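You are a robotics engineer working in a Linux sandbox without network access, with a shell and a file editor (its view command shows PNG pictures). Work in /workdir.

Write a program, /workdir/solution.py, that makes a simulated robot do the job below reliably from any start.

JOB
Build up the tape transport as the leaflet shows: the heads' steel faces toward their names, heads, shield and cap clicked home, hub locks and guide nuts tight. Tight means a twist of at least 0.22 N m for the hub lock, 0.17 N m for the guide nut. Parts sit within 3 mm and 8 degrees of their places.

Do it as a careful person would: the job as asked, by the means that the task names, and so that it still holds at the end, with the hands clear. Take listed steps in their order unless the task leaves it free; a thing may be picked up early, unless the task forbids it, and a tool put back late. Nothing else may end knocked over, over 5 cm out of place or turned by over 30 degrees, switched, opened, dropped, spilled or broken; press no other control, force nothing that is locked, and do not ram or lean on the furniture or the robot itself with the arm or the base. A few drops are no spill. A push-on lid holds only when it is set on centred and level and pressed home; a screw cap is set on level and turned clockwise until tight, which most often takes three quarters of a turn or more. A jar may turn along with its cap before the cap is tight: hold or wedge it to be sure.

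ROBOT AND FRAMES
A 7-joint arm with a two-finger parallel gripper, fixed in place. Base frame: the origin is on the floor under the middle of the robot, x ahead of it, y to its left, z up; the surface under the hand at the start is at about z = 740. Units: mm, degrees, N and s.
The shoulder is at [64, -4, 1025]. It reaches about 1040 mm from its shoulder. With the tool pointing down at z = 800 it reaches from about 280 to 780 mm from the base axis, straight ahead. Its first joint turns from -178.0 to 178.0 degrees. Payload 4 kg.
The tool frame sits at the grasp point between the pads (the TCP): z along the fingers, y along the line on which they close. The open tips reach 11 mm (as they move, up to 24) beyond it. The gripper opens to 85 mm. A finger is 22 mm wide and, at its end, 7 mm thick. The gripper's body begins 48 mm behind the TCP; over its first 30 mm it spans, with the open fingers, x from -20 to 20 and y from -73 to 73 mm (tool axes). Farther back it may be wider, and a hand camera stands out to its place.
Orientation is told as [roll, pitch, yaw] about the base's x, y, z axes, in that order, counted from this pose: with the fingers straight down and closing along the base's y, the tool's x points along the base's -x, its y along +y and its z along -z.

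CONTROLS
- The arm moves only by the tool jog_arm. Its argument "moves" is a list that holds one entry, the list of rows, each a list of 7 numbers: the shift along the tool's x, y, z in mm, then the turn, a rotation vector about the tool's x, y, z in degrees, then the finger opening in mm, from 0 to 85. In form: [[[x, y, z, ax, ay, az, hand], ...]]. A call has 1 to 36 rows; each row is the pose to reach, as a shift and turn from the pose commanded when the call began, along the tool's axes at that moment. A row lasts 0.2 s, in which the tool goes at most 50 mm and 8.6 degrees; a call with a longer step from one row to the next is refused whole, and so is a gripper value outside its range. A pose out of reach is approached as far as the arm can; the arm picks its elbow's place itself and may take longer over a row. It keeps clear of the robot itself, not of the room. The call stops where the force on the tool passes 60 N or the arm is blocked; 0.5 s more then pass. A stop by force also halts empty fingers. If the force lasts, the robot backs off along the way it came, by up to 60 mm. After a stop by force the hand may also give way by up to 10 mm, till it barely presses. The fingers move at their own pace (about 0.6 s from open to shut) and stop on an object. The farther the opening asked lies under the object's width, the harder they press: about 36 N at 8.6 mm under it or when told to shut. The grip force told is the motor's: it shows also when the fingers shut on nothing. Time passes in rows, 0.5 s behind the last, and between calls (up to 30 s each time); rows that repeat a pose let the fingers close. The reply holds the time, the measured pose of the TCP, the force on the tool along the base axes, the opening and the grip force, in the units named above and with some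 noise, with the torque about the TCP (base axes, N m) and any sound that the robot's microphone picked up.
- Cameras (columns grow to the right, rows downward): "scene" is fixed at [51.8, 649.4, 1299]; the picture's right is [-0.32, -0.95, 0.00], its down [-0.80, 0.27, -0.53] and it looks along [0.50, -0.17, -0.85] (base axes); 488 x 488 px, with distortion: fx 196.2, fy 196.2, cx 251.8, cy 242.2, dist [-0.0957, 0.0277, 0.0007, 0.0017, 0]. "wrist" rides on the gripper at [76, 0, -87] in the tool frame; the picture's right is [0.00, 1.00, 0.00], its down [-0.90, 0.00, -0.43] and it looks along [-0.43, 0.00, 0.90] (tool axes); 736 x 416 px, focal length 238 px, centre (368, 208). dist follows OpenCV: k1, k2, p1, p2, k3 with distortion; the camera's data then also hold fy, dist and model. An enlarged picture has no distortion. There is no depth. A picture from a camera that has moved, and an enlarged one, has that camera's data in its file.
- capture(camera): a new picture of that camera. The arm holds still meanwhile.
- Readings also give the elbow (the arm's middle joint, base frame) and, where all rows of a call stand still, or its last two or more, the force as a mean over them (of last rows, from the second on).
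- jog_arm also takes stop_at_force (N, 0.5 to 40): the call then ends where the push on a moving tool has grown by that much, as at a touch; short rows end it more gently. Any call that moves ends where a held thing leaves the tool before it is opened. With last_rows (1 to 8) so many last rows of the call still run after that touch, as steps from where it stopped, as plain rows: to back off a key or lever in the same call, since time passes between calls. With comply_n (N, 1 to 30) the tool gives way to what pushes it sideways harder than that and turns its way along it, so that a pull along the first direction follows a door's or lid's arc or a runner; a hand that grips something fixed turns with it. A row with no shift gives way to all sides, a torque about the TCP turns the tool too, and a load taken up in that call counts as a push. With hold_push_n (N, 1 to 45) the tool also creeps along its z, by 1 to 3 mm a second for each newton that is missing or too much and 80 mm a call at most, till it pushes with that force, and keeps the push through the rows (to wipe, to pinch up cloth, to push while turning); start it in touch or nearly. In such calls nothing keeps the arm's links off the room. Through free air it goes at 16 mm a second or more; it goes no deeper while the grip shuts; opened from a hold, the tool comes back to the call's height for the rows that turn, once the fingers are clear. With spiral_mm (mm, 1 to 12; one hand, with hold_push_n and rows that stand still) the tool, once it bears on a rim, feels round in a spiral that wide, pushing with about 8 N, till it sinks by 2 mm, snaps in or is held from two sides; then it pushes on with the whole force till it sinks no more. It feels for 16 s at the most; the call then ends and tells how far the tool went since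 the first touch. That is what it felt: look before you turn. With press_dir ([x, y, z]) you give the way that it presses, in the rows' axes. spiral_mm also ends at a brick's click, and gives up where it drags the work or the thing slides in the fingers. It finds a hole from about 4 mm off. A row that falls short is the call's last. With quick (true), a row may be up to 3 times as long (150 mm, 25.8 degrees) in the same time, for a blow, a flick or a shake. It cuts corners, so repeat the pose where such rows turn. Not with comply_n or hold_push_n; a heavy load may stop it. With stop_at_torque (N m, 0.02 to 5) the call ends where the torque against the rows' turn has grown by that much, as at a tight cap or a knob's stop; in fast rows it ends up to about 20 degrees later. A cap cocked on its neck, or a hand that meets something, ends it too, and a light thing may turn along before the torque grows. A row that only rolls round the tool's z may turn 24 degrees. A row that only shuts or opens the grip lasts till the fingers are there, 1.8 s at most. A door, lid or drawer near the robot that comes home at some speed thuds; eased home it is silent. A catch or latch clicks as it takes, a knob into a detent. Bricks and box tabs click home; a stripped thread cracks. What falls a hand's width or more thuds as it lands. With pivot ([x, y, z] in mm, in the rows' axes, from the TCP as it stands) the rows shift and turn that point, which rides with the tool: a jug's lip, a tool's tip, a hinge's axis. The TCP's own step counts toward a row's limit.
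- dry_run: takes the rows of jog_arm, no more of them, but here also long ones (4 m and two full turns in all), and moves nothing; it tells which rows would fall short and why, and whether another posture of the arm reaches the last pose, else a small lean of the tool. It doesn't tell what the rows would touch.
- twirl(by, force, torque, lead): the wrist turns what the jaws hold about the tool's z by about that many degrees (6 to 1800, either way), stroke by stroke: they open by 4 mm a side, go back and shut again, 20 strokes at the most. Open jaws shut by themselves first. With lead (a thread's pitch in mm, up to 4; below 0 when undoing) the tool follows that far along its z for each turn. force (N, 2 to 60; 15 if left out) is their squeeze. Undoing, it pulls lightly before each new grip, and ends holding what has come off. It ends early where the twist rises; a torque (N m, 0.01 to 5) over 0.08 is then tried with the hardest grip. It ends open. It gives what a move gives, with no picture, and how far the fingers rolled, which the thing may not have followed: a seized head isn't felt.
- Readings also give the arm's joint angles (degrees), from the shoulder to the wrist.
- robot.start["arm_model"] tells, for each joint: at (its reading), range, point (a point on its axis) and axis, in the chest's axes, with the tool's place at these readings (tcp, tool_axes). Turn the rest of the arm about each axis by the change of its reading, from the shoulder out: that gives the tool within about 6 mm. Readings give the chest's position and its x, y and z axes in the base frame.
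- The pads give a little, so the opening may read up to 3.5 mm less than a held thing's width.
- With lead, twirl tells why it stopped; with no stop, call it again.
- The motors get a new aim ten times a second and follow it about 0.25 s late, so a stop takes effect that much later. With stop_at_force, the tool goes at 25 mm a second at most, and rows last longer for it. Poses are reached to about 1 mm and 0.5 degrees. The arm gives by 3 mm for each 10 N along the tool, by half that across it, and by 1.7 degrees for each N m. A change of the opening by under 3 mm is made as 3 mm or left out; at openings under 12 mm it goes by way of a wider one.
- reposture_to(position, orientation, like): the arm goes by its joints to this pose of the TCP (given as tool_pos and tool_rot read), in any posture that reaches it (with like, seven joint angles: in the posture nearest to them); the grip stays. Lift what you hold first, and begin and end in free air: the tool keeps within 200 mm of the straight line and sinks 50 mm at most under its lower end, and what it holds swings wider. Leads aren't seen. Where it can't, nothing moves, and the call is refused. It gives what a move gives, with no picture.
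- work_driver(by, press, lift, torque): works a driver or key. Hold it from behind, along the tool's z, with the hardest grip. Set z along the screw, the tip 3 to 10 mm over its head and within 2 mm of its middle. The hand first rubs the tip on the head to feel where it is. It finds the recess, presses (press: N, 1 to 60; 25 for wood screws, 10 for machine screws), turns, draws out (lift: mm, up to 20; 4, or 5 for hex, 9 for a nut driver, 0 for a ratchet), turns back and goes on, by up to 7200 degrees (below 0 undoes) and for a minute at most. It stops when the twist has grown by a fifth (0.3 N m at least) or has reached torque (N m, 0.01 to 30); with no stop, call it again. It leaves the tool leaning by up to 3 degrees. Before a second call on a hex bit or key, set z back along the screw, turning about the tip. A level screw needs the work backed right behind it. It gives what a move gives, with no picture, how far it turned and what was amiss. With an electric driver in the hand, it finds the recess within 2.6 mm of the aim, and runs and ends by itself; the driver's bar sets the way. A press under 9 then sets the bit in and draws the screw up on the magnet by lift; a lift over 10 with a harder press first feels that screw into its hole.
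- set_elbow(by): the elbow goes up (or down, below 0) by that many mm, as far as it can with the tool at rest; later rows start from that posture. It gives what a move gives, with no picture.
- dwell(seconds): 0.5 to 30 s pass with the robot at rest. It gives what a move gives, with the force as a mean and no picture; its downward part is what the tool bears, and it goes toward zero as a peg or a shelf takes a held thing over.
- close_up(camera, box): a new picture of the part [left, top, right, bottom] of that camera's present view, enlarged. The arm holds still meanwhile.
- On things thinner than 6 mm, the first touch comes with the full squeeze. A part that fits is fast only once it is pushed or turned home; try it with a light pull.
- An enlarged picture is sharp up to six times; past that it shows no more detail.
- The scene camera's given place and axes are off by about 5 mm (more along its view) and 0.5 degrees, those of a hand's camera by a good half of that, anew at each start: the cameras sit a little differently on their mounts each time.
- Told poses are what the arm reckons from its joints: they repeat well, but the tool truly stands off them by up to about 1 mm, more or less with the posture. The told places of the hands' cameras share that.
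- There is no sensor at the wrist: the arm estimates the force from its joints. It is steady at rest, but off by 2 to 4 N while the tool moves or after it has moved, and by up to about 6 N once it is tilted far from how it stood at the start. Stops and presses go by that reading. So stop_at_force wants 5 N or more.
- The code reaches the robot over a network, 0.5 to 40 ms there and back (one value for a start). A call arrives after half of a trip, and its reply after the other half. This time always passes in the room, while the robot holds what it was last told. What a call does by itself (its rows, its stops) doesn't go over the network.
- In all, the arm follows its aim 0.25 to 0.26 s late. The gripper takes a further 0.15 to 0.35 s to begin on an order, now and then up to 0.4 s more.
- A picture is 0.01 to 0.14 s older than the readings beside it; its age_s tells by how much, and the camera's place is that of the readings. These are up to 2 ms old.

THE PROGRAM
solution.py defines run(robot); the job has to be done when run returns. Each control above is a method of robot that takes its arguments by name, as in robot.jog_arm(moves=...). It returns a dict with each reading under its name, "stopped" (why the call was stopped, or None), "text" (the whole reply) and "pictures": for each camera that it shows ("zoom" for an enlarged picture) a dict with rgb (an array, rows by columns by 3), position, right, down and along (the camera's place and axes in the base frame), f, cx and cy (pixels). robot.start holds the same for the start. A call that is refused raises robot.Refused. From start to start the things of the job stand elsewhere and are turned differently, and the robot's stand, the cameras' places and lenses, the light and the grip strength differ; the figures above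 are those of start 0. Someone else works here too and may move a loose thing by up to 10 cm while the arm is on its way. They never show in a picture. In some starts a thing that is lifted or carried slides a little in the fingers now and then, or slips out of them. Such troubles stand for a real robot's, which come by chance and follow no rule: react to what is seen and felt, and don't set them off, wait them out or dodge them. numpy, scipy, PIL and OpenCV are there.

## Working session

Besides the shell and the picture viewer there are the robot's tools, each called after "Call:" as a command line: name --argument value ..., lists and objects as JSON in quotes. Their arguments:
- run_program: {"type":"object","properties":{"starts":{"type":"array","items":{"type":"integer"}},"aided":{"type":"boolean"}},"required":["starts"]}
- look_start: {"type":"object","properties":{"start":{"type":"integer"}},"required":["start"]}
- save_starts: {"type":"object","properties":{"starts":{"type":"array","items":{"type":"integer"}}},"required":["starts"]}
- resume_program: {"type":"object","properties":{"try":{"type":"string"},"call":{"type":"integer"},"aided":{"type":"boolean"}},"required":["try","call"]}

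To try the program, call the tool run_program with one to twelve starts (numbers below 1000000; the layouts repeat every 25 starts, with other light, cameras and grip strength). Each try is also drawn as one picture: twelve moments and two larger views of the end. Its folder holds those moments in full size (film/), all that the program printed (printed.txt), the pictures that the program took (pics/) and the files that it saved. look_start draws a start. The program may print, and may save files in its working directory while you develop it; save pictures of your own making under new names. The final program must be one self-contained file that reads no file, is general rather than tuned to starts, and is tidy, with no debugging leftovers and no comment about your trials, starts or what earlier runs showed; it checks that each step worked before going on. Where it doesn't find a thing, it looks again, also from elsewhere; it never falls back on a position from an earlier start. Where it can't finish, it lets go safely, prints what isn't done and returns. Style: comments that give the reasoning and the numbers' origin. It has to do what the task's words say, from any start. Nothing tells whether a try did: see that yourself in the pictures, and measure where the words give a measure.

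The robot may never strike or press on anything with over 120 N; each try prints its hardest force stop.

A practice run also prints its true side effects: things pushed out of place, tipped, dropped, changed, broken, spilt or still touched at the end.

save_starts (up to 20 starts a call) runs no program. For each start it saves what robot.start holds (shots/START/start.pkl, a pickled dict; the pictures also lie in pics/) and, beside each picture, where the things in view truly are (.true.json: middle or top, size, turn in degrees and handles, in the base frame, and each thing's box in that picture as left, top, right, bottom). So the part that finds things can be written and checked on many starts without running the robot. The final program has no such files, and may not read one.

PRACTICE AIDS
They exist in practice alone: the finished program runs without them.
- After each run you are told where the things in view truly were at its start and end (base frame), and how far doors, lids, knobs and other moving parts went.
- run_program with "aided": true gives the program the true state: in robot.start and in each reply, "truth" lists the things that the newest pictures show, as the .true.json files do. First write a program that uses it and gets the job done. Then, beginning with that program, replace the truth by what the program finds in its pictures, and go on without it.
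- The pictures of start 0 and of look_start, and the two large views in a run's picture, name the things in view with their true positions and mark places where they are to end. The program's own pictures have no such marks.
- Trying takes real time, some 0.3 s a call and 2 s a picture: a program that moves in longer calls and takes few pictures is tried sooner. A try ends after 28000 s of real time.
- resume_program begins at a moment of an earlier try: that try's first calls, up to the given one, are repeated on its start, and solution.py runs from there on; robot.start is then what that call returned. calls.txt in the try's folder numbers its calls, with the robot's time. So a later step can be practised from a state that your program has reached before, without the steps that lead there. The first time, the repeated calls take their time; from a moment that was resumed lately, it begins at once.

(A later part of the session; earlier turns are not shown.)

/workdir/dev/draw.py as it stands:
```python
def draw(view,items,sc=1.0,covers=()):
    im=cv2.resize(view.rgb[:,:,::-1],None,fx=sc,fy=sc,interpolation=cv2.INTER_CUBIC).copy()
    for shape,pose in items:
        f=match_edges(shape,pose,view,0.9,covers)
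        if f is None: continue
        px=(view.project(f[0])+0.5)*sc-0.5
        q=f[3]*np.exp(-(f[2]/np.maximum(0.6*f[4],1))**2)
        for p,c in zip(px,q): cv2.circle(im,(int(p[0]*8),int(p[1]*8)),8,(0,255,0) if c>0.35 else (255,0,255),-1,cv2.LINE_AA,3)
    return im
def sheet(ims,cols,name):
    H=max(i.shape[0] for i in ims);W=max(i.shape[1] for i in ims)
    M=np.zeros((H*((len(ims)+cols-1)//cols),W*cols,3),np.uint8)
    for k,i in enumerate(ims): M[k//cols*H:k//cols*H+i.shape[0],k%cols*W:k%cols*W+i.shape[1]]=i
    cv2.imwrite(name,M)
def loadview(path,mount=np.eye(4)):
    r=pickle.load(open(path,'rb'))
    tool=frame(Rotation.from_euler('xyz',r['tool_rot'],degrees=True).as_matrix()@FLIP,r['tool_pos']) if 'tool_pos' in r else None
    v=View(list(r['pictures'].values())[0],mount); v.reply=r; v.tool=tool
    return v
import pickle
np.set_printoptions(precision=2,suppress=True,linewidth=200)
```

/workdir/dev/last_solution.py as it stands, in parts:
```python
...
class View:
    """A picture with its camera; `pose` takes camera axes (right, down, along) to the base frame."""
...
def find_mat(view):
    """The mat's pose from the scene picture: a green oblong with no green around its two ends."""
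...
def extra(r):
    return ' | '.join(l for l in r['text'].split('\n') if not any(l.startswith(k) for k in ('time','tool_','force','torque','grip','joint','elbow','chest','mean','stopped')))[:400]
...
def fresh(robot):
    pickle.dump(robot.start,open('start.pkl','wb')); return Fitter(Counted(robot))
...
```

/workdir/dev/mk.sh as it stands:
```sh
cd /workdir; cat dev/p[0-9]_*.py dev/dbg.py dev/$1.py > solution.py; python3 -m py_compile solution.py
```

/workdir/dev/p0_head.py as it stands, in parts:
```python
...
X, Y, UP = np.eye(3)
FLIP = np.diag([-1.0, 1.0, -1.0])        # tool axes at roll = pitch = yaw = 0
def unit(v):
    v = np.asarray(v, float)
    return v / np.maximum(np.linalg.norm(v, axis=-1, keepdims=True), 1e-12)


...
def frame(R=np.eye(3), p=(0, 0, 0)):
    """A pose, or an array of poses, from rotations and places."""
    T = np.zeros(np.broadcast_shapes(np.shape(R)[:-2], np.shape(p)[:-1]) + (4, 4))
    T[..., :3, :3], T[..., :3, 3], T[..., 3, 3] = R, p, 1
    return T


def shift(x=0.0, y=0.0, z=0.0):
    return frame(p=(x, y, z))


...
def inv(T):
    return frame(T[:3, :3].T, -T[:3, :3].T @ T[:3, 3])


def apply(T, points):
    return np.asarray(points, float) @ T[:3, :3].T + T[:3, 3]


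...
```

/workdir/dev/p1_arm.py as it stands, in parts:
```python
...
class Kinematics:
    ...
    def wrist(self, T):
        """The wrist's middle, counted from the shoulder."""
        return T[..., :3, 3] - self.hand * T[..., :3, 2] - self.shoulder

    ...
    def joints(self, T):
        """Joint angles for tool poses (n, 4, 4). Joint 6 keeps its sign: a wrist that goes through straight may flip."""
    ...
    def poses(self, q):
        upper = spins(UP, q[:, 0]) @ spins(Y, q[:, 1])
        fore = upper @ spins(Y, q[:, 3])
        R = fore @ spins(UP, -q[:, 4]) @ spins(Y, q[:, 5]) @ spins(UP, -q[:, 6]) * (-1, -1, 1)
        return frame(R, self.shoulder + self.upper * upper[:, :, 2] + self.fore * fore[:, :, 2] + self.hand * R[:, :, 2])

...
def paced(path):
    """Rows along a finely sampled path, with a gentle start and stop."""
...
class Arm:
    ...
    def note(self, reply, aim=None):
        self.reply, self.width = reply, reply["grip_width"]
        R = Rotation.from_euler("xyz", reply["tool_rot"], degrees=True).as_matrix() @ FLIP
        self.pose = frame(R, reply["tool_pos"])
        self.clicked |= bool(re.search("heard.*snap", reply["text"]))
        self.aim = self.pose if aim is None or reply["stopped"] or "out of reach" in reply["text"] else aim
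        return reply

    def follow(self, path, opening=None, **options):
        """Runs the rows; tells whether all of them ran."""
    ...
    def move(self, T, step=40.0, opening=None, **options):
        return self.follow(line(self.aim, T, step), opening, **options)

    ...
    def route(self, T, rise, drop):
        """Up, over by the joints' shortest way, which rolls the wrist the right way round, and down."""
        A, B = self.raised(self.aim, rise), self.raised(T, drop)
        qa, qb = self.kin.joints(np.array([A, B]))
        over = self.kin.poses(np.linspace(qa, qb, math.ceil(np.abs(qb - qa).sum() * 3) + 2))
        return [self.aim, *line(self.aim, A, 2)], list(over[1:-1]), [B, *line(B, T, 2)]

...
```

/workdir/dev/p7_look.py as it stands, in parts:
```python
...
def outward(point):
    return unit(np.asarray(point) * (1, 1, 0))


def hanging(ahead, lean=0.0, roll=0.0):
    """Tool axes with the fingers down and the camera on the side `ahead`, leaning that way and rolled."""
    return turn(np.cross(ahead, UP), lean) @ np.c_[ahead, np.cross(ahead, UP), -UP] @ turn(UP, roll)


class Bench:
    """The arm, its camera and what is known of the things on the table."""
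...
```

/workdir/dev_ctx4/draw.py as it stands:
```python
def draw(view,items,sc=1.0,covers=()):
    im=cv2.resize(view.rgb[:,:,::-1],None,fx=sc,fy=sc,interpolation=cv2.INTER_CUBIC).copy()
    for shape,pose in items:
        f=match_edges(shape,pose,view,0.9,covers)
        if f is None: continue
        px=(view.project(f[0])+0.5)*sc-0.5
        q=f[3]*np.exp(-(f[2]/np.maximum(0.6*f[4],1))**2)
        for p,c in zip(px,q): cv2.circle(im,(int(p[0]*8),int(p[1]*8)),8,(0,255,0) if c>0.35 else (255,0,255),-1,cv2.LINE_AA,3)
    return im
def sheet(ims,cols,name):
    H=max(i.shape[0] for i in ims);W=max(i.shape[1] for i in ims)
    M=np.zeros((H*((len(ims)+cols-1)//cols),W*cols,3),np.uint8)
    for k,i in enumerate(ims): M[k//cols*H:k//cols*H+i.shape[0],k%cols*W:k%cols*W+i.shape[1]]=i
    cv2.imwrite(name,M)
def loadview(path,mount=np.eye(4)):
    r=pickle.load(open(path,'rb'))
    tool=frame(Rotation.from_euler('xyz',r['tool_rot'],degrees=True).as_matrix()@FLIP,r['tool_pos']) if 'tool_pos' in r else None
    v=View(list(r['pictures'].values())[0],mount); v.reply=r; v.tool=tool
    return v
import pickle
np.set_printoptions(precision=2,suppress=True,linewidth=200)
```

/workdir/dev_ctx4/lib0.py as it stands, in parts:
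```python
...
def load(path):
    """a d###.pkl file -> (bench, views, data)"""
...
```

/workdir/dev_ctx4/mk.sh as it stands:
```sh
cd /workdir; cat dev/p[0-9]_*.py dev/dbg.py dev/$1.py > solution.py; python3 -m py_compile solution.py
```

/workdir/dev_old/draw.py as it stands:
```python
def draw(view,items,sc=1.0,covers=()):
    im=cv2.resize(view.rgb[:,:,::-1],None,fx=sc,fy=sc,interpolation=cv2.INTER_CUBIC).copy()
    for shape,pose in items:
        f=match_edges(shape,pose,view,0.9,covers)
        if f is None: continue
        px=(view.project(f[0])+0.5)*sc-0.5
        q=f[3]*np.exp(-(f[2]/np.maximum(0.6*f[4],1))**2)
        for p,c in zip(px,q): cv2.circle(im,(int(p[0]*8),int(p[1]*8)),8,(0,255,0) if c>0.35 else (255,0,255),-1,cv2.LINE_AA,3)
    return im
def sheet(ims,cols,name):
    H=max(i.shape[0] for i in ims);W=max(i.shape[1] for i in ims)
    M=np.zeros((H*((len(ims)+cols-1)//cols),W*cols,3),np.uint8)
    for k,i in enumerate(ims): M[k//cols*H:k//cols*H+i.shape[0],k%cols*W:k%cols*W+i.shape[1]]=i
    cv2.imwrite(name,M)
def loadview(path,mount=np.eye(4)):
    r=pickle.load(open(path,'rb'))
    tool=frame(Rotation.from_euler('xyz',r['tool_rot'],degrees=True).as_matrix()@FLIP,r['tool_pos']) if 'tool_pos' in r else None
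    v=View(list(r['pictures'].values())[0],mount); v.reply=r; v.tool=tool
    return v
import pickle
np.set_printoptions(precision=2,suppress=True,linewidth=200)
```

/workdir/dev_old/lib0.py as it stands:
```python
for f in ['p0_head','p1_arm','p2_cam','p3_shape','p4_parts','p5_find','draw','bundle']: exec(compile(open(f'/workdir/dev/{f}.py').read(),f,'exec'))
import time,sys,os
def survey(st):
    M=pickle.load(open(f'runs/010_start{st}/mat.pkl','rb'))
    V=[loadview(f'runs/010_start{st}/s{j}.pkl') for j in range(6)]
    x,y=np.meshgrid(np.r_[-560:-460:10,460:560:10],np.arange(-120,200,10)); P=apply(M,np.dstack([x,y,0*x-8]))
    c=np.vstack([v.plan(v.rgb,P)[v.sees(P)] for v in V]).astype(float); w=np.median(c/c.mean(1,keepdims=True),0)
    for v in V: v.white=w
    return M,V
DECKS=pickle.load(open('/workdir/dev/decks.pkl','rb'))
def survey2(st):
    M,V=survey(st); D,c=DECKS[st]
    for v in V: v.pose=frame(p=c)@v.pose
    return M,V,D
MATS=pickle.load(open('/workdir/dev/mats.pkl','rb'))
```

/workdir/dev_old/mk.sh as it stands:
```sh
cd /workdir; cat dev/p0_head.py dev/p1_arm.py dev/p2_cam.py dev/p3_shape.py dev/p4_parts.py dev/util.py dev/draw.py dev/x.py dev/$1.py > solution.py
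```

```bash
cd /workdir; cat dev/p5_find.py | sed -n '120,204p'
```

```text
    poses = [settle(kind.shape, pose, views, covers) for pose in guesses(kind, views, spot, span, covers, count)]
    return max(((judge(kind, pose, views, covers), pose) for pose in poses), key=lambda found: found[0])


class Chart:
    """Pictures laid onto a level grid, to find the spots where a kind of thing may lie."""

    CELL = 2.0

    def __init__(self, views, grid, allowed):
        self.views, self.grid = views, grid
        self.fields = [edge_field(view.plan(view.rgb, grid)) for view in views]
        self.seen, self.known = [view.sees(grid) & allowed for view in views], 0

    def spots(self, kind, count, covers):
        """Blobs of the thing's colour and size, with circles of its radius or with edges of all directions."""
        for view, seen in zip(self.views, self.seen):
            seen[seen] = view.sees(self.grid[seen], covers[self.known:])
        self.known = len(covers)
        shape = kind.shape
        radius = (shape.rounds[0, 2] if kind.round else 0.5 * shape.size) / self.CELL
        x, y = np.meshgrid(*[np.arange(-math.ceil(radius) - 4, math.ceil(radius) + 5)] * 2)
        ring = np.exp(-((np.hypot(x, y) - radius) / 1.2) ** 2)
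        ring = ring / ring.sum() * -np.exp(2j * np.arctan2(y, x))
        score = np.zeros(self.grid.shape[:2], np.float32)
        for view, seen, field in zip(self.views, self.seen, self.fields):
            seen = cv2.erode(seen.astype(np.float32), np.ones((3, 3)))
            tint = view.plan(view.tint(kind.tint), self.grid) * seen
            inner = cv2.GaussianBlur(tint, (0, 0), 0.6 * radius)
            found = inner - cv2.GaussianBlur(tint, (0, 0), 1.5 * radius) / (cv2.GaussianBlur(seen, (0, 0), 1.5 * radius) + 0.01)
            if kind.round:
                circle = cv2.filter2D(field[0] * seen, -1, ring.real) + cv2.filter2D(field[1] * seen, -1, ring.imag)
                found = 0.5 * found + circle * ramp(inner, 0, 0.5)
            elif shape.size < 30:
                a, b, busy = (cv2.GaussianBlur(layer * seen, (0, 0), radius) for layer in (*field, np.hypot(*field)))
                found = 0.5 * np.maximum(found, 0) + 2 * (busy - np.hypot(a, b)) * ramp(inner, 0, 0.4)
            score += cv2.GaussianBlur(cv2.dilate(np.maximum(found * seen, 0) ** 2, np.ones((5, 5))), (0, 0), 2)
        score /= np.maximum(cv2.GaussianBlur(np.sum(self.seen, 0, np.float32), (0, 0), 3), 1)
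        spots = []
        while len(spots) < count and score.max() > 0.06 ** 2:
            row, column = np.unravel_index(score.argmax(), score.shape)
            spots.append(self.grid[row, column])
            cv2.circle(score, (int(column), int(row)), int(1.3 * radius) + 5, 0, -1)
        return spots


def find_mat(view):
    """The mat's pose from the scene picture: a green oblong with no green around its two ends."""
    cell = 8.0
    x, y, _ = np.abs(np.moveaxis(level_grid(0, cell, 61, 26), -1, 0))
    inner = (x < MAT.shape.boxes[0, 1]) & (y < MAT.shape.boxes[0, 3])
    wings, border = inner & (x > 190), ~inner & (x > 190)        # the deck hides the middle
    kernel = (wings / wings.sum() - border / border.sum()).astype(np.float32)
    found = []
    for yaw in np.arange(-180, 0, 1.5):
        plane = frame(turn(UP, yaw), (0, 0, MAT_TOP))
        grid = apply(plane, level_grid(550 * Y, cell, 112, 68))
        image, seen = view.plan(view.rgb, grid), view.sees(grid)
        if seen.any():
            light = np.log(image.astype(np.float32) + 20)
            green = np.minimum(light[..., 1] - light[..., 0], light[..., 1] - light[..., 2])
            green = ramp(green - np.median(green[seen & (image.max(2) > 60)]), 0, 0.15) * seen
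            score = cv2.filter2D(green, -1, kernel, borderType=cv2.BORDER_CONSTANT)
            found.append((score.max(), frame(plane[:3, :3], grid.reshape(-1, 3)[score.argmax()])))
    return max(found, key=lambda item: item[0])[1]


def find_leaflet(views, mat, covers):
    """The leaflet stands behind the mat; its foot is a bright edge as long as the sheet is wide."""
    cell, found = 2.0, []
    for yaw in np.arange(-30, 30.5, 1.0):
        plane = mat @ frame(turn(UP, yaw), (0, 280, TABLE_TOP - MAT_TOP))
        grid = apply(plane, level_grid(0, cell, 200, 65))
        behind = apply(inv(mat), grid)[..., 1] > MAT.shape.boxes[0, 3] + 10
        total = weight = 0
        for view in views:
            light = np.log(view.plan(view.rgb, grid).mean(2) + 20)
            seen = view.sees(grid, covers) & behind
            total += np.clip(np.roll(light, -2, 0) - np.roll(light, 2, 0), 0, 0.12) * seen
            weight += seen
        score = cv2.blur(total / np.maximum(weight, 1), (round(420 / cell), 1))[2:-2]
        found.append((score.max(), frame(plane[:3, :3], grid[2:-2].reshape(-1, 3)[score.argmax()])))
    return max(found, key=lambda item: item[0])[1] @ frame(turn(X, LEAFLET_SLOPE))
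```

```bash
cd /workdir; python3 - <<'E'
exec(open('dev/lib0.py').read())
import json
ims=[]
for n in ('001','005','014'):
    fs=glob.glob(f'runs/045_start35/pics/{n}_scene.png')
    if not fs: print(sorted(glob.glob('runs/045_start35/pics/*scene.png'))); continue
    im=cv2.imread(fs[0]); d=json.load(open(fs[0][:-3]+'json')); print(d)
    ims.append(im)
cv2.imwrite('/tmp/a.png',np.hstack(ims))
E
sed -n 1,40p dev/p2_cam.py
```

```text
{'position': [51.7, 500.3, 1303.9], 'right': [0.1781, -0.984, 0.0], 'down': [-0.8665, -0.1568, -0.4739], 'along': [0.4663, 0.0844, -0.8806], 'f': 184.6, 'cx': 251.8, 'cy': 242.2, 'fy': 184.5, 'dist': [-0.0957, 0.0277, 0.0007, 0.0017, 0], 'model': 'radial', 'age_s': 0.097}
{'position': [51.7, 500.3, 1303.9], 'right': [0.1781, -0.984, 0.0], 'down': [-0.8665, -0.1568, -0.4739], 'along': [0.4663, 0.0844, -0.8806], 'f': 184.6, 'cx': 251.8, 'cy': 242.2, 'fy': 184.5, 'dist': [-0.0957, 0.0277, 0.0007, 0.0017, 0], 'model': 'radial', 'age_s': 0.096}
{'position': [51.7, 500.3, 1303.9], 'right': [0.1781, -0.984, 0.0], 'down': [-0.8665, -0.1568, -0.4739], 'along': [0.4663, 0.0844, -0.8806], 'f': 184.6, 'cx': 251.8, 'cy': 242.2, 'fy': 184.5, 'dist': [-0.0957, 0.0277, 0.0007, 0.0017, 0], 'model': 'radial', 'age_s': 0.096}
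# The colours of the things: middle and half width of the hue (degrees), and the least saturation.
HUES = {"red": (-2, 15, 0.28), "orange": (21, 12, 0.36), "wood": (28, 14, 0.22), "brass": (51, 21, 0.26),
        "green": (138, 40, 0.08), "blue": (220, 22, 0.14)}


def ramp(value, none, full):
    return np.clip((value - none) / (full - none), 0, 1)


class View:
    """A picture with its camera; `pose` takes camera axes (right, down, along) to the base frame."""

    def __init__(self, picture, mount=np.eye(4), white=np.ones(3)):
        self.rgb = picture["rgb"]
        self.f, self.fy = picture["f"], picture.get("fy", picture["f"])
        self.centre = np.array([picture["cx"], picture["cy"]], float)
        self.dist = picture.get("dist")
        axes = Rotation.from_matrix(np.c_[picture["right"], picture["down"], picture["along"]]).as_matrix()
        self.told = frame(axes, picture["position"])
        self.pose = self.told @ mount
        self.white = white
        self.covers = []            # bodies in front of the scene, as (shape, pose)
        self.cached = self.tints = None

    def gradients(self):
        """Colour gradients, evened out between light and shade, and the size of their grain."""
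        if self.cached is None:
            image = cv2.GaussianBlur(self.rgb.astype(np.float32), (0, 0), 0.8)
            level = cv2.GaussianBlur(image.mean(2), (0, 0), 6)[..., None]
            gain = 1 / (8 * np.sqrt(level + 20) * 10)
            gx, gy = (cv2.Sobel(image, cv2.CV_32F, *d) * gain for d in ((1, 0), (0, 1)))
            grain = np.median(np.linalg.norm(gx[::3, ::3], axis=2))
            self.cached = gx, gy, max(1.2 * grain, 0.006)
        return self.cached

    def project(self, points):
        local = apply(inv(self.pose), points)
        xy = local[..., :2] / np.maximum(local[..., 2:], 1.0)
        if self.dist is not None:
            k1, k2, p1, p2, k3 = self.dist
```

View /tmp/a.png

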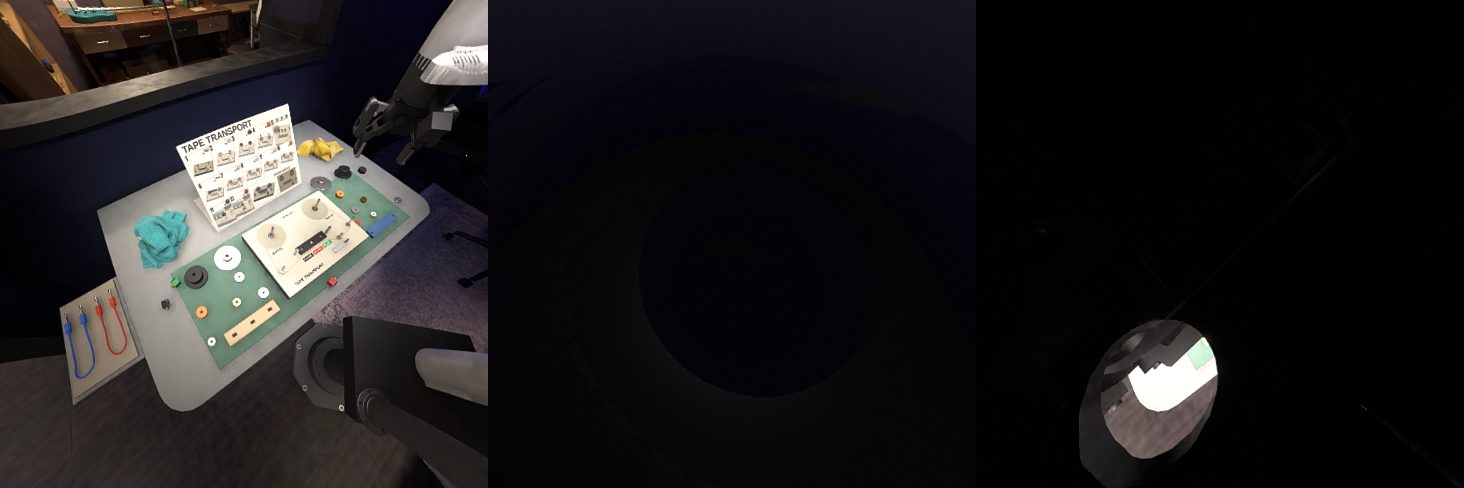

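```bash
cd /workdir; python3 - <<'E'
exec(open('dev/lib0.py').read())
s=pickle.load(open('runs/045_start35/start.pkl','rb'))
class R: start=s
b=Bench(R); mat=find_mat(View(s['pictures']['scene'])); print(mat[:3,3], s['joint angles'], s['tool_pos'],s['elbow'])
Rr = hanging(mat[:3, 1], 8); T=frame(Rr, apply(mat, (-340, -70, 420)) - Rr @ b.camera[:3, 3])
print(T[:3,3],b.arm.kin.joints(T[None]), b.arm.kin.wrist(T)+b.arm.kin.shoulder)
up,over,down=b.arm.route(T,0,0); P=np.array(paced(up+over+down)+[T,T]); print(len(P)); print(np.c_[P[:,:3,3],b.arm.kin.joints(P)].round(0))
for f in sorted(glob.glob('runs/04[45]_*/start.pkl')):
    s=pickle.load(open(f,'rb')); print(f.split('/')[1], s['pictures']['scene']['position'],end='; ')
E
grep -l "near the robot" runs/*/log.txt; ls runs/045_start35/film
```

```text
[383.25 371.94 748.  ] [36.7, 22.3, -3.5, 72.0, 1.3, 85.7, 139.9] [426.3, 297.8, 1081.7] [190.8, 91.0, 1414.0]
[  47.96  518.19 1071.4 ] [[ 94.96  24.76   0.    70.54   6.22  79.59 -50.81]] [  17.5   487.73 1377.89]
22
[[ 422.  305. 1081.   40.   22.    0.   72.    0.   86.  137.]
 [ 412.  319. 1081.   42.   22.    0.   72.    0.   85.  130.]
 [ 398.  337. 1080.   45.   22.    0.   72.    1.   85.  119.]
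 [ 382.  356. 1080.   49.   23.    0.   72.    1.   85.  109.]
 [ 365.  373. 1079.   52.   23.    0.   72.    1.   84.   98.]
 [ 348.  390. 1078.   55.   23.    0.   72.    2.   84.   87.]
 [ 329.  406. 1078.   58.   23.    0.   72.    2.   84.   77.]
 [ 309.  422. 1077.   61.   23.    0.   72.    2.   83.   66.]
 [ 289.  436. 1076.   64.   23.    0.   71.    3.   83.   55.]
 [ 268.  449. 1076.   67.   23.    0.   71.    3.   83.   45.]
 [ 246.  461. 1075.   70.   24.    0.   71.    3.   82.   34.]
 [ 224.  473. 1075.   73.   24.    0.   71.    4.   82.   24.]
 [ 200.  483. 1074.   76.   24.    0.   71.    4.   82.   13.]
 [ 176.  492. 1074.   79.   24.    0.   71.    4.   81.    3.]
 [ 152.  500. 1073.   83.   24.    0.   71.    5.   81.   -8.]
 [ 126.  506. 1073.   86.   24.    0.   71.    5.   81.  -19.]
 [ 101.  511. 1072.   89.   24.    0.   71.    6.   80.  -29.]
 [  75.  515. 1072.   92.   25.    0.   71.    6.   80.  -40.]
 [  57.  517. 1072.   94.   25.    0.   71.    6.   80.  -47.]
 [  48.  518. 1071.   95.   25.    0.   71.    6.   80.  -51.]
 [  48.  518. 1071.   95.   25.    0.   71.    6.   80.  -51.]
 [  48.  518. 1071.   95.   25.    0.   71.    6.   80.  -51.]]
044_start0 [  51.8  649.4 1299. ]; 044_start1 [ 401.5  498.5 1461.2]; 044_start14 [ 220.9 -649.1 1459.7]; 044_start15 [ 220.3  648.7 1464.7]; 044_start16 [ 220.9  649.  1298.7]; 044_start17 [ 220.2  649.1 1300.6]; 044_start18 [ 221.2  649.2 1463.7]; 044_start19 [ 400.   648.7 1463.6]; 044_start2 [ 399.4  649.  1460.7]; 044_start3 [ 221.1  500.3 1464.6]; 045_start14 [ 220.9 -649.1 1459.7]; 045_start18 [ 221.2  649.2 1463.7]; 045_start29 [  52.1  499.5 1301.2]; 045_start30 [ 399.8  499.2 1464.5]; 045_start31 [ 400.5  499.2 1458.6]; 045_start32 [  50.7  649.2 1464.6]; 045_start33 [ 399.6  499.1 1464.6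]; 045_start34 [ 219.3  649.2 1464.6]; 045_start35 [  51.7  500.3 1303.9]; 045_start36 [  51.4  500.4 1299.7]; 045_start37 [ 221.5 -647.7 1465.8]; 045_start38 [  52.2  649.  1305.3]; runs/045_start35/log.txt
00_0s.png
01_14s.png
02_66s.png
03_136s.png
04_202s.png
05_291s.png
06_588s.png
07_833s.png
08_1030s.png
09_1208s.png
10_1634s.png
11_1848s.png
```

```bash
cd /workdir; python3 - <<'E'
import cv2,numpy as np
a=[cv2.imread(f'runs/045_start35/film/{n}.png') for n in ('00_0s','01_14s')]; print(a[0].shape)
cv2.imwrite('/tmp/a.png',np.hstack(a))
E
cat runs/045_start35/printed.txt | head -20; grep -rh "blocked" runs/*/log.txt runs/*/printed.txt | cut -c1-250 | sort | uniq -c | head
```

```text
(400, 640, 3)
Setback: the hand was stopped on its way
numpy/_core/fromnumeric.py:3860: RuntimeWarning: Mean of empty slice.
  return _methods._mean(a, axis=axis, dtype=dtype,
numpy/_core/_methods.py:144: RuntimeWarning: invalid value encountered in divide
  ret = ret.dtype.type(ret / rcount)
Setback: row 24 steps farther than a row can; nothing moved
Setback: row 24 steps farther than a row can; nothing moved
Setback: row 24 steps farther than a row can; nothing moved
Setback: row 24 steps farther than a row can; nothing moved
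Setback: the hand was stopped on its way
All parts are fitted.
      1 SETBACK the hand was stopped on its way t=6 call=2 F=[ 0.3  1.1 -3. ] w=85.1 stopped in row 19: the arm was blocked (arm near the robot's body); the com [  86.4  513.9 1071.7] stops so far: 1
```

View /tmp/a.png

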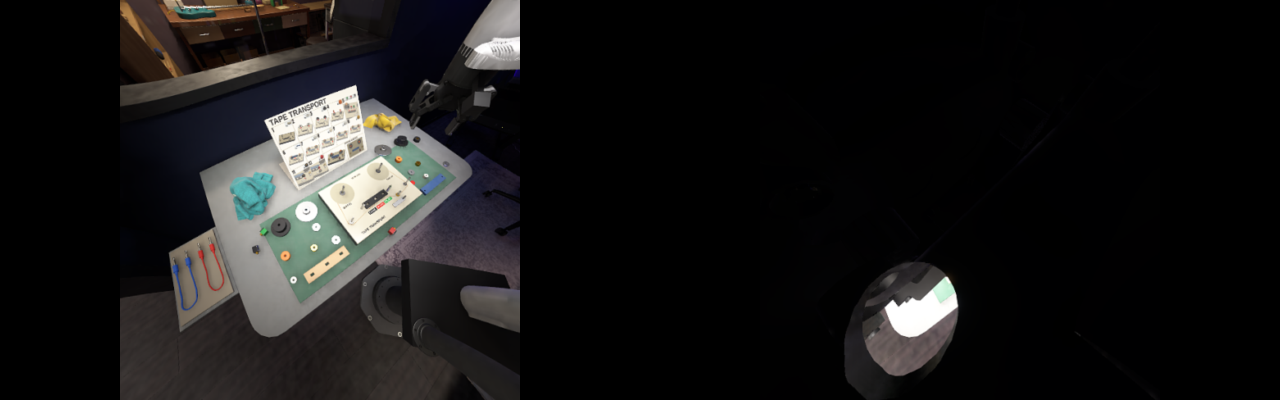

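```bash
cd /workdir; cat > dev/e12.py <<'E'
def run(robot):
    b=fresh(robot); arm=b.arm
    mat=find_mat(View(robot.start['pictures']['scene'])); A=arm.pose
    def dry(T):
        s=inv(arm.aim)@T; r=robot.dry_run(moves=[[[*s[:3,3],*Rotation.from_matrix(s[:3,:3]).as_rotvec(degrees=True),85]]])
        return r['text'][:300].replace('\n',' | ')
    R=hanging(mat[:3,1],8); T=frame(R,apply(mat,(-340,-70,420))-R@b.camera[:3,3])
    for k in range(2):
        up,over,down=arm.route(T,0,0); ok=arm.follow(paced(up+over+down)+[T,T]); print(ok,arm.reply['text'].replace('\n',' | ')[:700])
        print('dry',dry(T))
        for dx in (-20,-60,-120):
            ok=arm.move(shift(x=dx)@T,20); print(dx,ok,arm.reply['stopped'],arm.pose[:3,3],arm.reply['joint angles'],extra(arm.reply))
        up,over,down=arm.route(A,0,0); ok=arm.follow(paced(up+over+down)+[A,A]); print('back',ok,arm.reply['stopped'])
    # look at the robot's own stand
    R=hanging(-outward((1,0,0)),40); 
    for q in ([0,24,0,79,0,110,170],[60,24,0,79,0,110,170]):
        T=arm.kin.poses(np.array([q],float))[0]; up,over,down=arm.route(T,0,0); arm.follow(paced(up+over+down)+[T,T]); print(arm.reply['joint angles'])
        cv2.imwrite(f'self{q[0]}.png',robot.capture(camera='wrist')['pictures']['wrist']['rgb'][:,:,::-1])
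E
sh dev/mk.sh e12
```

```text
(no output)
```

Call:
run_program --starts '[35]'

```text
start 35: the program ran to its end; ended at 32 s after 16 calls; force stops 0; side effects: none; picture: runs/046_start35/film.png
truly, at the start (base frame, mm): transport deck middle [389.0, 375.0, 794.0], turned -45.0 degrees; reel table middle [276.0, 622.0, 758.0], turned -45.0 degrees; hub adaptor middle [193.0, 705.0, 763.0], turned -45.0 degrees; guide flange middle [183.0, 489.0, 752.0], turned 52.0 degrees; guide flange middle [218.0, 570.0, 752.0], turned -41.0 degrees; guide sleeve middle [25.0, 605.0, 756.0], turned -154.0 degrees; reel table middle [690.0, 315.0, 756.0], turned 54.0 degrees; hub adaptor middle [774.0, 215.0, 762.0], turned 14.0 degrees; guide flange middle [563.0, 180.0, 752.0], turned 155.0 degrees; guide flange middle [668.0, -20.0, 744.0], turned -144.0 degrees; guide sleeve middle [549.0, 114.0, 756.0], turned -24.0 degrees; pinch roller middle [821.0, 117.0, 748.0], turned 19.0 degrees; hub lock middle [93.0, 653.0, 756.0], turned -125.0 degrees; guide nut middle [141.0, 561.0, 754.0], turned 49.0 degrees; hub lock middle [629.0, 239.0, 756.0], turned 52.0 degrees; guide nut middle [625.0, 140.0, 754.0], turned -66.0 degrees
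truly, at the end (base frame, mm): transport deck middle [389.0, 375.0, 794.0], turned -45.0 degrees; reel table middle [276.0, 622.0, 758.0], turned -45.0 degrees; hub adaptor middle [193.0, 705.0, 763.0], turned -45.0 degrees; guide flange middle [183.0, 489.0, 752.0], turned 52.0 degrees; guide flange middle [218.0, 570.0, 752.0], turned -41.0 degrees; guide sleeve middle [25.0, 605.0, 756.0], turned -154.0 degrees; reel table middle [690.0, 315.0, 756.0], turned 54.0 degrees; hub adaptor middle [774.0, 215.0, 762.0], turned 14.0 degrees; guide flange middle [563.0, 180.0, 752.0], turned 155.0 degrees; guide flange middle [668.0, -20.0, 744.0], turned -144.0 degrees; guide sleeve middle [549.0, 114.0, 756.0], turned -24.0 degrees; pinch roller middle [821.0, 117.0, 748.0], turned 19.0 degrees; hub lock middle [93.0, 653.0, 756.0], turned -125.0 degrees; guide nut middle [141.0, 561.0, 754.0], turned 49.0 degrees; hub lock middle [629.0, 239.0, 756.0], turned 52.0 degrees; guide nut middle [625.0, 140.0, 754.0], turned -66.0 degrees
False time: 5.5 | tool_pos: [54.4, 518.2, 1070.9] | tool_rot: [0.4, 7.9, -133.1] | force: [-0.6, 0.2, -1.4] | torque: [0.02, -0.1, -0.17] | grip_width: 85.1 | gripper_force: 0.1 | joint angles: [96.4, 24.8, 3.7, 70.6, 4.5, 79.5, -46.8] | elbow: [46.0, 176.1, 1406.9] | joints allow a turn about the tool's z of: [0.0, -250.0] | chest position: [-0.2, 0.3, 1024.9] | chest axes: [[1.0, 0.0, 0.0], [0.0, 1.0, 0.0], [0.0, 0.0, 1.0]] | stops so far: 1 | stopped in row 21: the arm was blocked (arm near the robot's body); the commanded pose is now the measured one
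dry every row is in reach
-20 True None [  28.5  518.1 1070.9] [95.7, 25.0, -2.4, 70.2, 7.6, 79.8, -53.7] stops so far: 1
-60 True None [ -11.8  517.9 1071.6] [94.9, 26.6, -11.8, 68.4, 12.5, 81.5, -61.7] stops so far: 1
-120 True None [ -72.1  517.9 1071.6] [97.0, 29.8, -21.1, 64.5, 18.1, 84.6, -71.4] stops so far: 1
back True None
True time: 18.4 | tool_pos: [48.5, 518.2, 1071.6] | tool_rot: [-0.1, 8.1, -134.9] | force: [1.1, 0.0, -0.7] | mean force: [0.78, 0.1, -0.63] | torque: [-0.04, 0.08, -0.12] | grip_width: 85.1 | gripper_force: 0.1 | joint angles: [82.6, 26.2, -20.5, 70.1, 15.8, 80.8, -57.7] | elbow: [89.0, 182.0, 1402.8] | joints allow a turn about the tool's z of: [110.0, -260.0] | chest position: [-0.2, 0.3, 1024.9] | chest axes: [[1.0, 0.0, 0.0], [0.0, 1.0, 0.0], [0.0, 0.0, 1.0]] | stops so far: 1
dry every row is in reach
-20 True None [  28.8  518.  1071.6] [85.0, 26.6, -20.6, 69.6, 16.2, 81.3, -60.1] stops so far: 1
-60 True None [ -11.7  517.7 1070.8] [89.8, 27.5, -20.9, 68.2, 16.9, 82.3, -64.8] stops so far: 1
-120 True None [ -71.4  517.9 1070.8] [97.0, 30.0, -21.0, 64.4, 18.0, 84.8, -71.3] stops so far: 1
back True None
[-29.4, 32.3, -51.1, 77.7, 13.0, 112.3, 147.9]
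[25.6, 37.3, -64.1, 77.5, 17.4, 114.1, 139.9]
```

```bash
cd /workdir; python3 - <<'E'
import cv2,numpy as np
a=[cv2.imread(f'runs/046_start35/self{n}.png') for n in (0,60)]
cv2.imwrite('/tmp/a.png',np.hstack(a))
E
```

```text
(no output)
```

View /tmp/a.png

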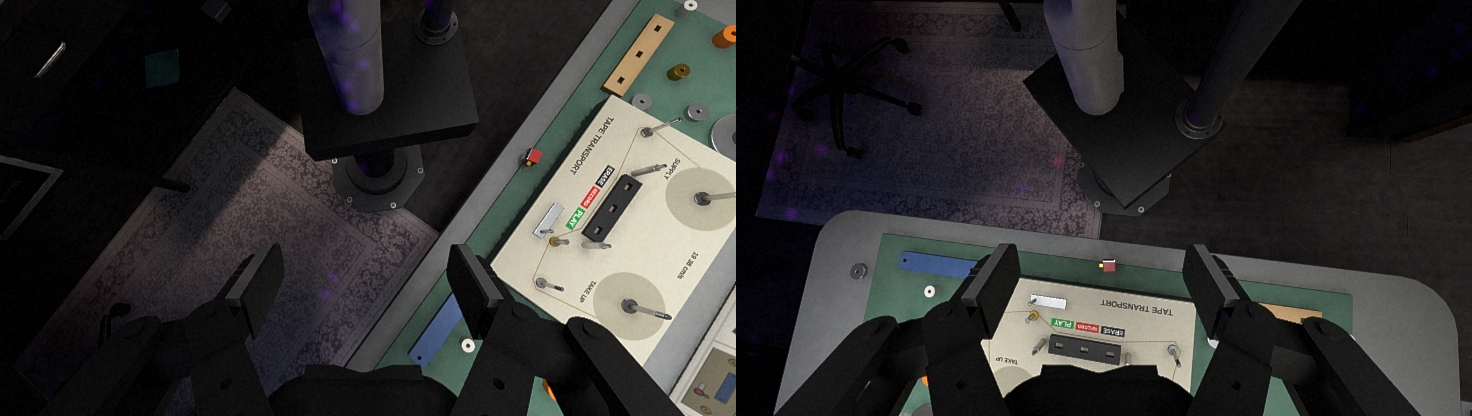

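```bash
cd /workdir; cat > dev/e12.py <<'E'
def run(robot):
    b=fresh(robot); arm=b.arm; side=np.sign(robot.start['pictures']['scene']['position'][1]); print(robot.start['pictures']['scene']['position'])
    out=[]
    for k,(eye,at) in enumerate((((480,-60,1250),(0,330,1300)),((520,200,1400),(-50,400,1350)))):
        eye=np.array(eye)*(1,side,1); at=np.array(at)*(1,side,1)
        z=unit(at-eye); x=unit(np.cross(z,UP)); C=frame(np.c_[x,np.cross(z,x),z],eye); T=C@inv(b.camera)
        rpy=Rotation.from_matrix(T[:3,:3]@FLIP).as_euler('xyz',degrees=True)
        try:
            arm.note(robot.reposture_to(position=T[:3,3].tolist(),orientation=rpy.tolist()))
        except robot.Refused as e:
            print(e); up,over,down=arm.route(T,0,0); arm.follow(paced(up+over+down)+[T,T]); print(extra(arm.reply))
        p=robot.capture(camera='wrist')['pictures']['wrist']; out.append(p)
        cv2.imwrite(f'self{k}.png',p['rgb'][:,:,::-1])
    pickle.dump(out,open('self.pkl','wb'))
E
sh dev/mk.sh e12
```

```text
(no output)
```

Call:
run_program --starts '[35,14,1]'

```text
start 35: the program ran to its end; ended at 8 s after 5 calls; force stops 0; side effects: none; picture: runs/047_start35/film.png
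truly, at the start (base frame, mm): transport deck middle [389.0, 375.0, 794.0], turned -45.0 degrees; reel table middle [276.0, 622.0, 758.0], turned -45.0 degrees; hub adaptor middle [193.0, 705.0, 763.0], turned -45.0 degrees; guide flange middle [183.0, 489.0, 752.0], turned 52.0 degrees; guide flange middle [218.0, 570.0, 752.0], turned -41.0 degrees; guide sleeve middle [25.0, 605.0, 756.0], turned -154.0 degrees; reel table middle [690.0, 315.0, 756.0], turned 54.0 degrees; hub adaptor middle [774.0, 215.0, 762.0], turned 14.0 degrees; guide flange middle [563.0, 180.0, 752.0], turned 155.0 degrees; guide flange middle [668.0, -20.0, 744.0], turned -144.0 degrees; guide sleeve middle [549.0, 114.0, 756.0], turned -24.0 degrees; pinch roller middle [821.0, 117.0, 748.0], turned 19.0 degrees; hub lock middle [93.0, 653.0, 756.0], turned -125.0 degrees; guide nut middle [141.0, 561.0, 754.0], turned 49.0 degrees; hub lock middle [629.0, 239.0, 756.0], turned 52.0 degrees; guide nut middle [625.0, 140.0, 754.0], turned -66.0 degrees
truly, at the end (base frame, mm): transport deck middle [389.0, 375.0, 794.0], turned -45.0 degrees; reel table middle [276.0, 622.0, 758.0], turned -45.0 degrees; hub adaptor middle [193.0, 705.0, 763.0], turned -45.0 degrees; guide flange middle [183.0, 489.0, 752.0], turned 52.0 degrees; guide flange middle [218.0, 570.0, 752.0], turned -41.0 degrees; guide sleeve middle [25.0, 605.0, 756.0], turned -154.0 degrees; reel table middle [690.0, 315.0, 756.0], turned 54.0 degrees; hub adaptor middle [774.0, 215.0, 762.0], turned 14.0 degrees; guide flange middle [563.0, 180.0, 752.0], turned 155.0 degrees; guide flange middle [668.0, -20.0, 744.0], turned -144.0 degrees; guide sleeve middle [549.0, 114.0, 756.0], turned -24.0 degrees; pinch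 roller middle [821.0, 117.0, 748.0], turned 19.0 degrees; hub lock middle [93.0, 653.0, 756.0], turned -125.0 degrees; guide nut middle [141.0, 561.0, 754.0], turned 49.0 degrees; hub lock middle [629.0, 239.0, 756.0], turned 52.0 degrees; guide nut middle [625.0, 140.0, 754.0], turned -66.0 degrees
[  51.7  500.3 1303.9]
it found no way there; nothing moved

start 14: the program ran to its end; ended at 6 s after 6 calls; force stops 0; side effects: none; picture: runs/047_start14/film.png
truly, at the start (base frame, mm): transport deck middle [334.0, -349.0, 794.0], turned -135.0 degrees; reel table middle [622.0, -276.0, 758.0], turned -135.0 degrees; hub adaptor middle [747.0, -188.0, 763.0], turned 176.0 degrees; guide flange middle [546.0, -228.0, 752.0], turned -135.0 degrees; guide flange middle [638.0, -42.0, 752.0], turned -133.0 degrees; guide sleeve middle [602.0, -73.0, 756.0], turned 38.0 degrees; reel table middle [262.0, -636.0, 758.0], turned -135.0 degrees; hub adaptor middle [149.0, -861.0, 755.0], turned 142.0 degrees; guide flange middle [360.0, -650.0, 744.0], turned -36.0 degrees; guide flange middle [-18.0, -689.0, 744.0], turned -152.0 degrees; guide sleeve middle [131.0, -602.0, 756.0], turned 61.0 degrees; pinch roller middle [229.0, -799.0, 748.0], turned -135.0 degrees; hub lock middle [690.0, -71.0, 753.0], turned -75.0 degrees; guide nut middle [523.0, -171.0, 754.0], turned 85.0 degrees; hub lock middle [175.0, -711.0, 756.0], turned 163.0 degrees; guide nut middle [253.0, -744.0, 751.0], turned -167.0 degrees
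truly, at the end (base frame, mm): transport deck middle [334.0, -349.0, 794.0], turned -135.0 degrees; reel table middle [622.0, -276.0, 758.0], turned -135.0 degrees; hub adaptor middle [747.0, -188.0, 763.0], turned 176.0 degrees; guide flange middle [546.0, -228.0, 752.0], turned -135.0 degrees; guide flange middle [638.0, -42.0, 752.0], turned -133.0 degrees; reel table middle [262.0, -636.0, 758.0], turned -135.0 degrees; hub adaptor middle [149.0, -861.0, 755.0], turned 142.0 degrees; guide flange middle [360.0, -650.0, 744.0], turned -36.0 degrees; guide flange middle [-18.0, -689.0, 744.0], turned -152.0 degrees; guide sleeve middle [131.0, -602.0, 756.0], turned 61.0 degrees; pinch roller middle [229.0, -799.0, 748.0], turned -135.0 degrees; hub lock middle [690.0, -71.0, 753.0], turned -75.0 degrees; guide nut middle [523.0, -171.0, 754.0], turned 85.0 degrees; hub lock middle [175.0, -711.0, 756.0], turned 163.0 degrees; guide nut middle [253.0, -744.0, 751.0], turned -167.0 degrees; black erase head middle [595.0, 1.0, 758.0], turned -73.0 degrees
[ 220.9 -649.1 1459.7]
it found no way there; nothing moved
out of reach, approached as far as the arm can: row 22 (row 22: joint 1, 6 at its end (1 is at the shoulder); short by 6.0 mm and 6.0 degrees)
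it found no way there; nothing moved
out of reach, approached as far as the arm can: row 2 (row 2: joint 1, 6 at its end (1 is at the shoulder); short by 17.0 mm and 5.0 degrees)

start 1: the program ran to its end; ended at 14 s after 6 calls; force stops 0; side effects: none; picture: runs/047_start1/film.png
truly, at the start (base frame, mm): transport deck middle [490.0, 40.0, 794.0], turned -90.0 degrees; reel table middle [585.0, 295.0, 758.0], turned -90.0 degrees; hub adaptor middle [555.0, 491.0, 761.0], turned -99.0 degrees; guide flange middle [497.0, 275.0, 752.0], turned -90.0 degrees; guide flange middle [459.0, 370.0, 752.0], turned 44.0 degrees; guide sleeve middle [439.0, 310.0, 756.0], turned -90.0 degrees; reel table middle [585.0, -215.0, 758.0], turned -90.0 degrees; hub adaptor middle [585.0, -332.0, 763.0], turned -90.0 degrees; guide flange middle [450.0, -182.0, 752.0], turned 138.0 degrees; guide flange middle [423.0, -451.0, 744.0], turned -46.0 degrees; guide sleeve middle [573.0, -421.0, 750.0], turned -175.0 degrees; pinch roller middle [439.0, -240.0, 756.0], turned -20.0 degrees; hub lock middle [346.0, 479.0, 756.0], turned 153.0 degrees; guide nut middle [458.0, 479.0, 754.0], turned -93.0 degrees; hub lock middle [506.0, -246.0, 756.0], turned 88.0 degrees; guide nut middle [657.0, -329.0, 750.0], turned -76.0 degrees
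truly, at the end (base frame, mm): transport deck middle [490.0, 40.0, 794.0], turned -90.0 degrees; reel table middle [585.0, 295.0, 758.0], turned -90.0 degrees; hub adaptor middle [555.0, 491.0, 761.0], turned -99.0 degrees; guide flange middle [497.0, 275.0, 752.0], turned -90.0 degrees; guide flange middle [459.0, 370.0, 752.0], turned 44.0 degrees; guide sleeve middle [439.0, 310.0, 756.0], turned -90.0 degrees; reel table middle [585.0, -215.0, 758.0], turned -90.0 degrees; hub adaptor middle [585.0, -332.0, 763.0], turned -90.0 degrees; guide flange middle [423.0, -451.0, 744.0], turned -46.0 degrees; pinch roller middle [439.0, -240.0, 756.0], turned -20.0 degrees; hub lock middle [346.0, 479.0, 756.0], turned 153.0 degrees; guide nut middle [458.0, 479.0, 754.0], turned -93.0 degrees; hub lock middle [506.0, -246.0, 756.0], turned 88.0 degrees; black erase head middle [522.0, 401.0, 758.0], turned -120.0 degrees; red record head middle [410.0, 255.0, 758.0], turned -8.0 degrees; green play head middle [619.0, 419.0, 758.0], turned 121.0 degrees
[ 401.5  498.5 1461.2]
it found no way there; nothing moved
```

```bash
cd /workdir; python3 - <<'E'
import cv2,numpy as np,pickle
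a=np.vstack([np.hstack([cv2.imread(f'runs/047_start{s}/self{n}.png') for n in (0,1)]) for s in (35,14,1)])
cv2.imwrite('/tmp/a.png',(255*(a/255.)**0.6).astype(np.uint8))
for s in (35,14,1):
    for p in pickle.load(open(f'runs/047_start{s}/self.pkl','rb')): print(s,{k:np.round(v,3).tolist() for k,v in p.items() if k!='rgb'})
E
```

```text
35 {'position': [479.5, -60.0, 1249.4], 'right': [0.631, 0.776, 0.002], 'down': [-0.063, 0.053, -0.997], 'along': [-0.773, 0.629, 0.082], 'f': 237.7, 'cx': 368.0, 'cy': 208.0, 'age_s': 0.112}
35 {'position': [518.9, 199.6, 1400.2], 'right': [0.336, 0.942, -0.003], 'down': [0.078, -0.031, -0.996], 'along': [-0.938, 0.335, -0.084], 'f': 237.7, 'cx': 368.0, 'cy': 208.0, 'age_s': 0.097}
14 {'position': [437.4, -22.4, 1060.2], 'right': [0.653, -0.757, 0.005], 'down': [-0.066, -0.05, 0.997], 'along': [-0.754, -0.651, -0.082], 'f': 237.7, 'cx': 368.0, 'cy': 208.0, 'age_s': 0.022}
14 {'position': [442.4, -32.3, 1061.9], 'right': [0.643, -0.765, 0.046], 'down': [-0.085, -0.012, 0.996], 'along': [-0.762, -0.644, -0.073], 'f': 237.7, 'cx': 368.0, 'cy': 208.0, 'age_s': 0.029}
1 {'position': [479.9, -59.4, 1250.9], 'right': [0.629, 0.777, -0.004], 'down': [-0.062, 0.045, -0.997], 'along': [-0.775, 0.628, 0.077], 'f': 237.7, 'cx': 368.0, 'cy': 208.0, 'age_s': 0.042}
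1 {'position': [519.4, 200.2, 1400.7], 'right': [0.335, 0.942, -0.003], 'down': [0.077, -0.03, -0.997], 'along': [-0.939, 0.334, -0.083], 'f': 237.7, 'cx': 368.0, 'cy': 208.0, 'age_s': 0.021}
```

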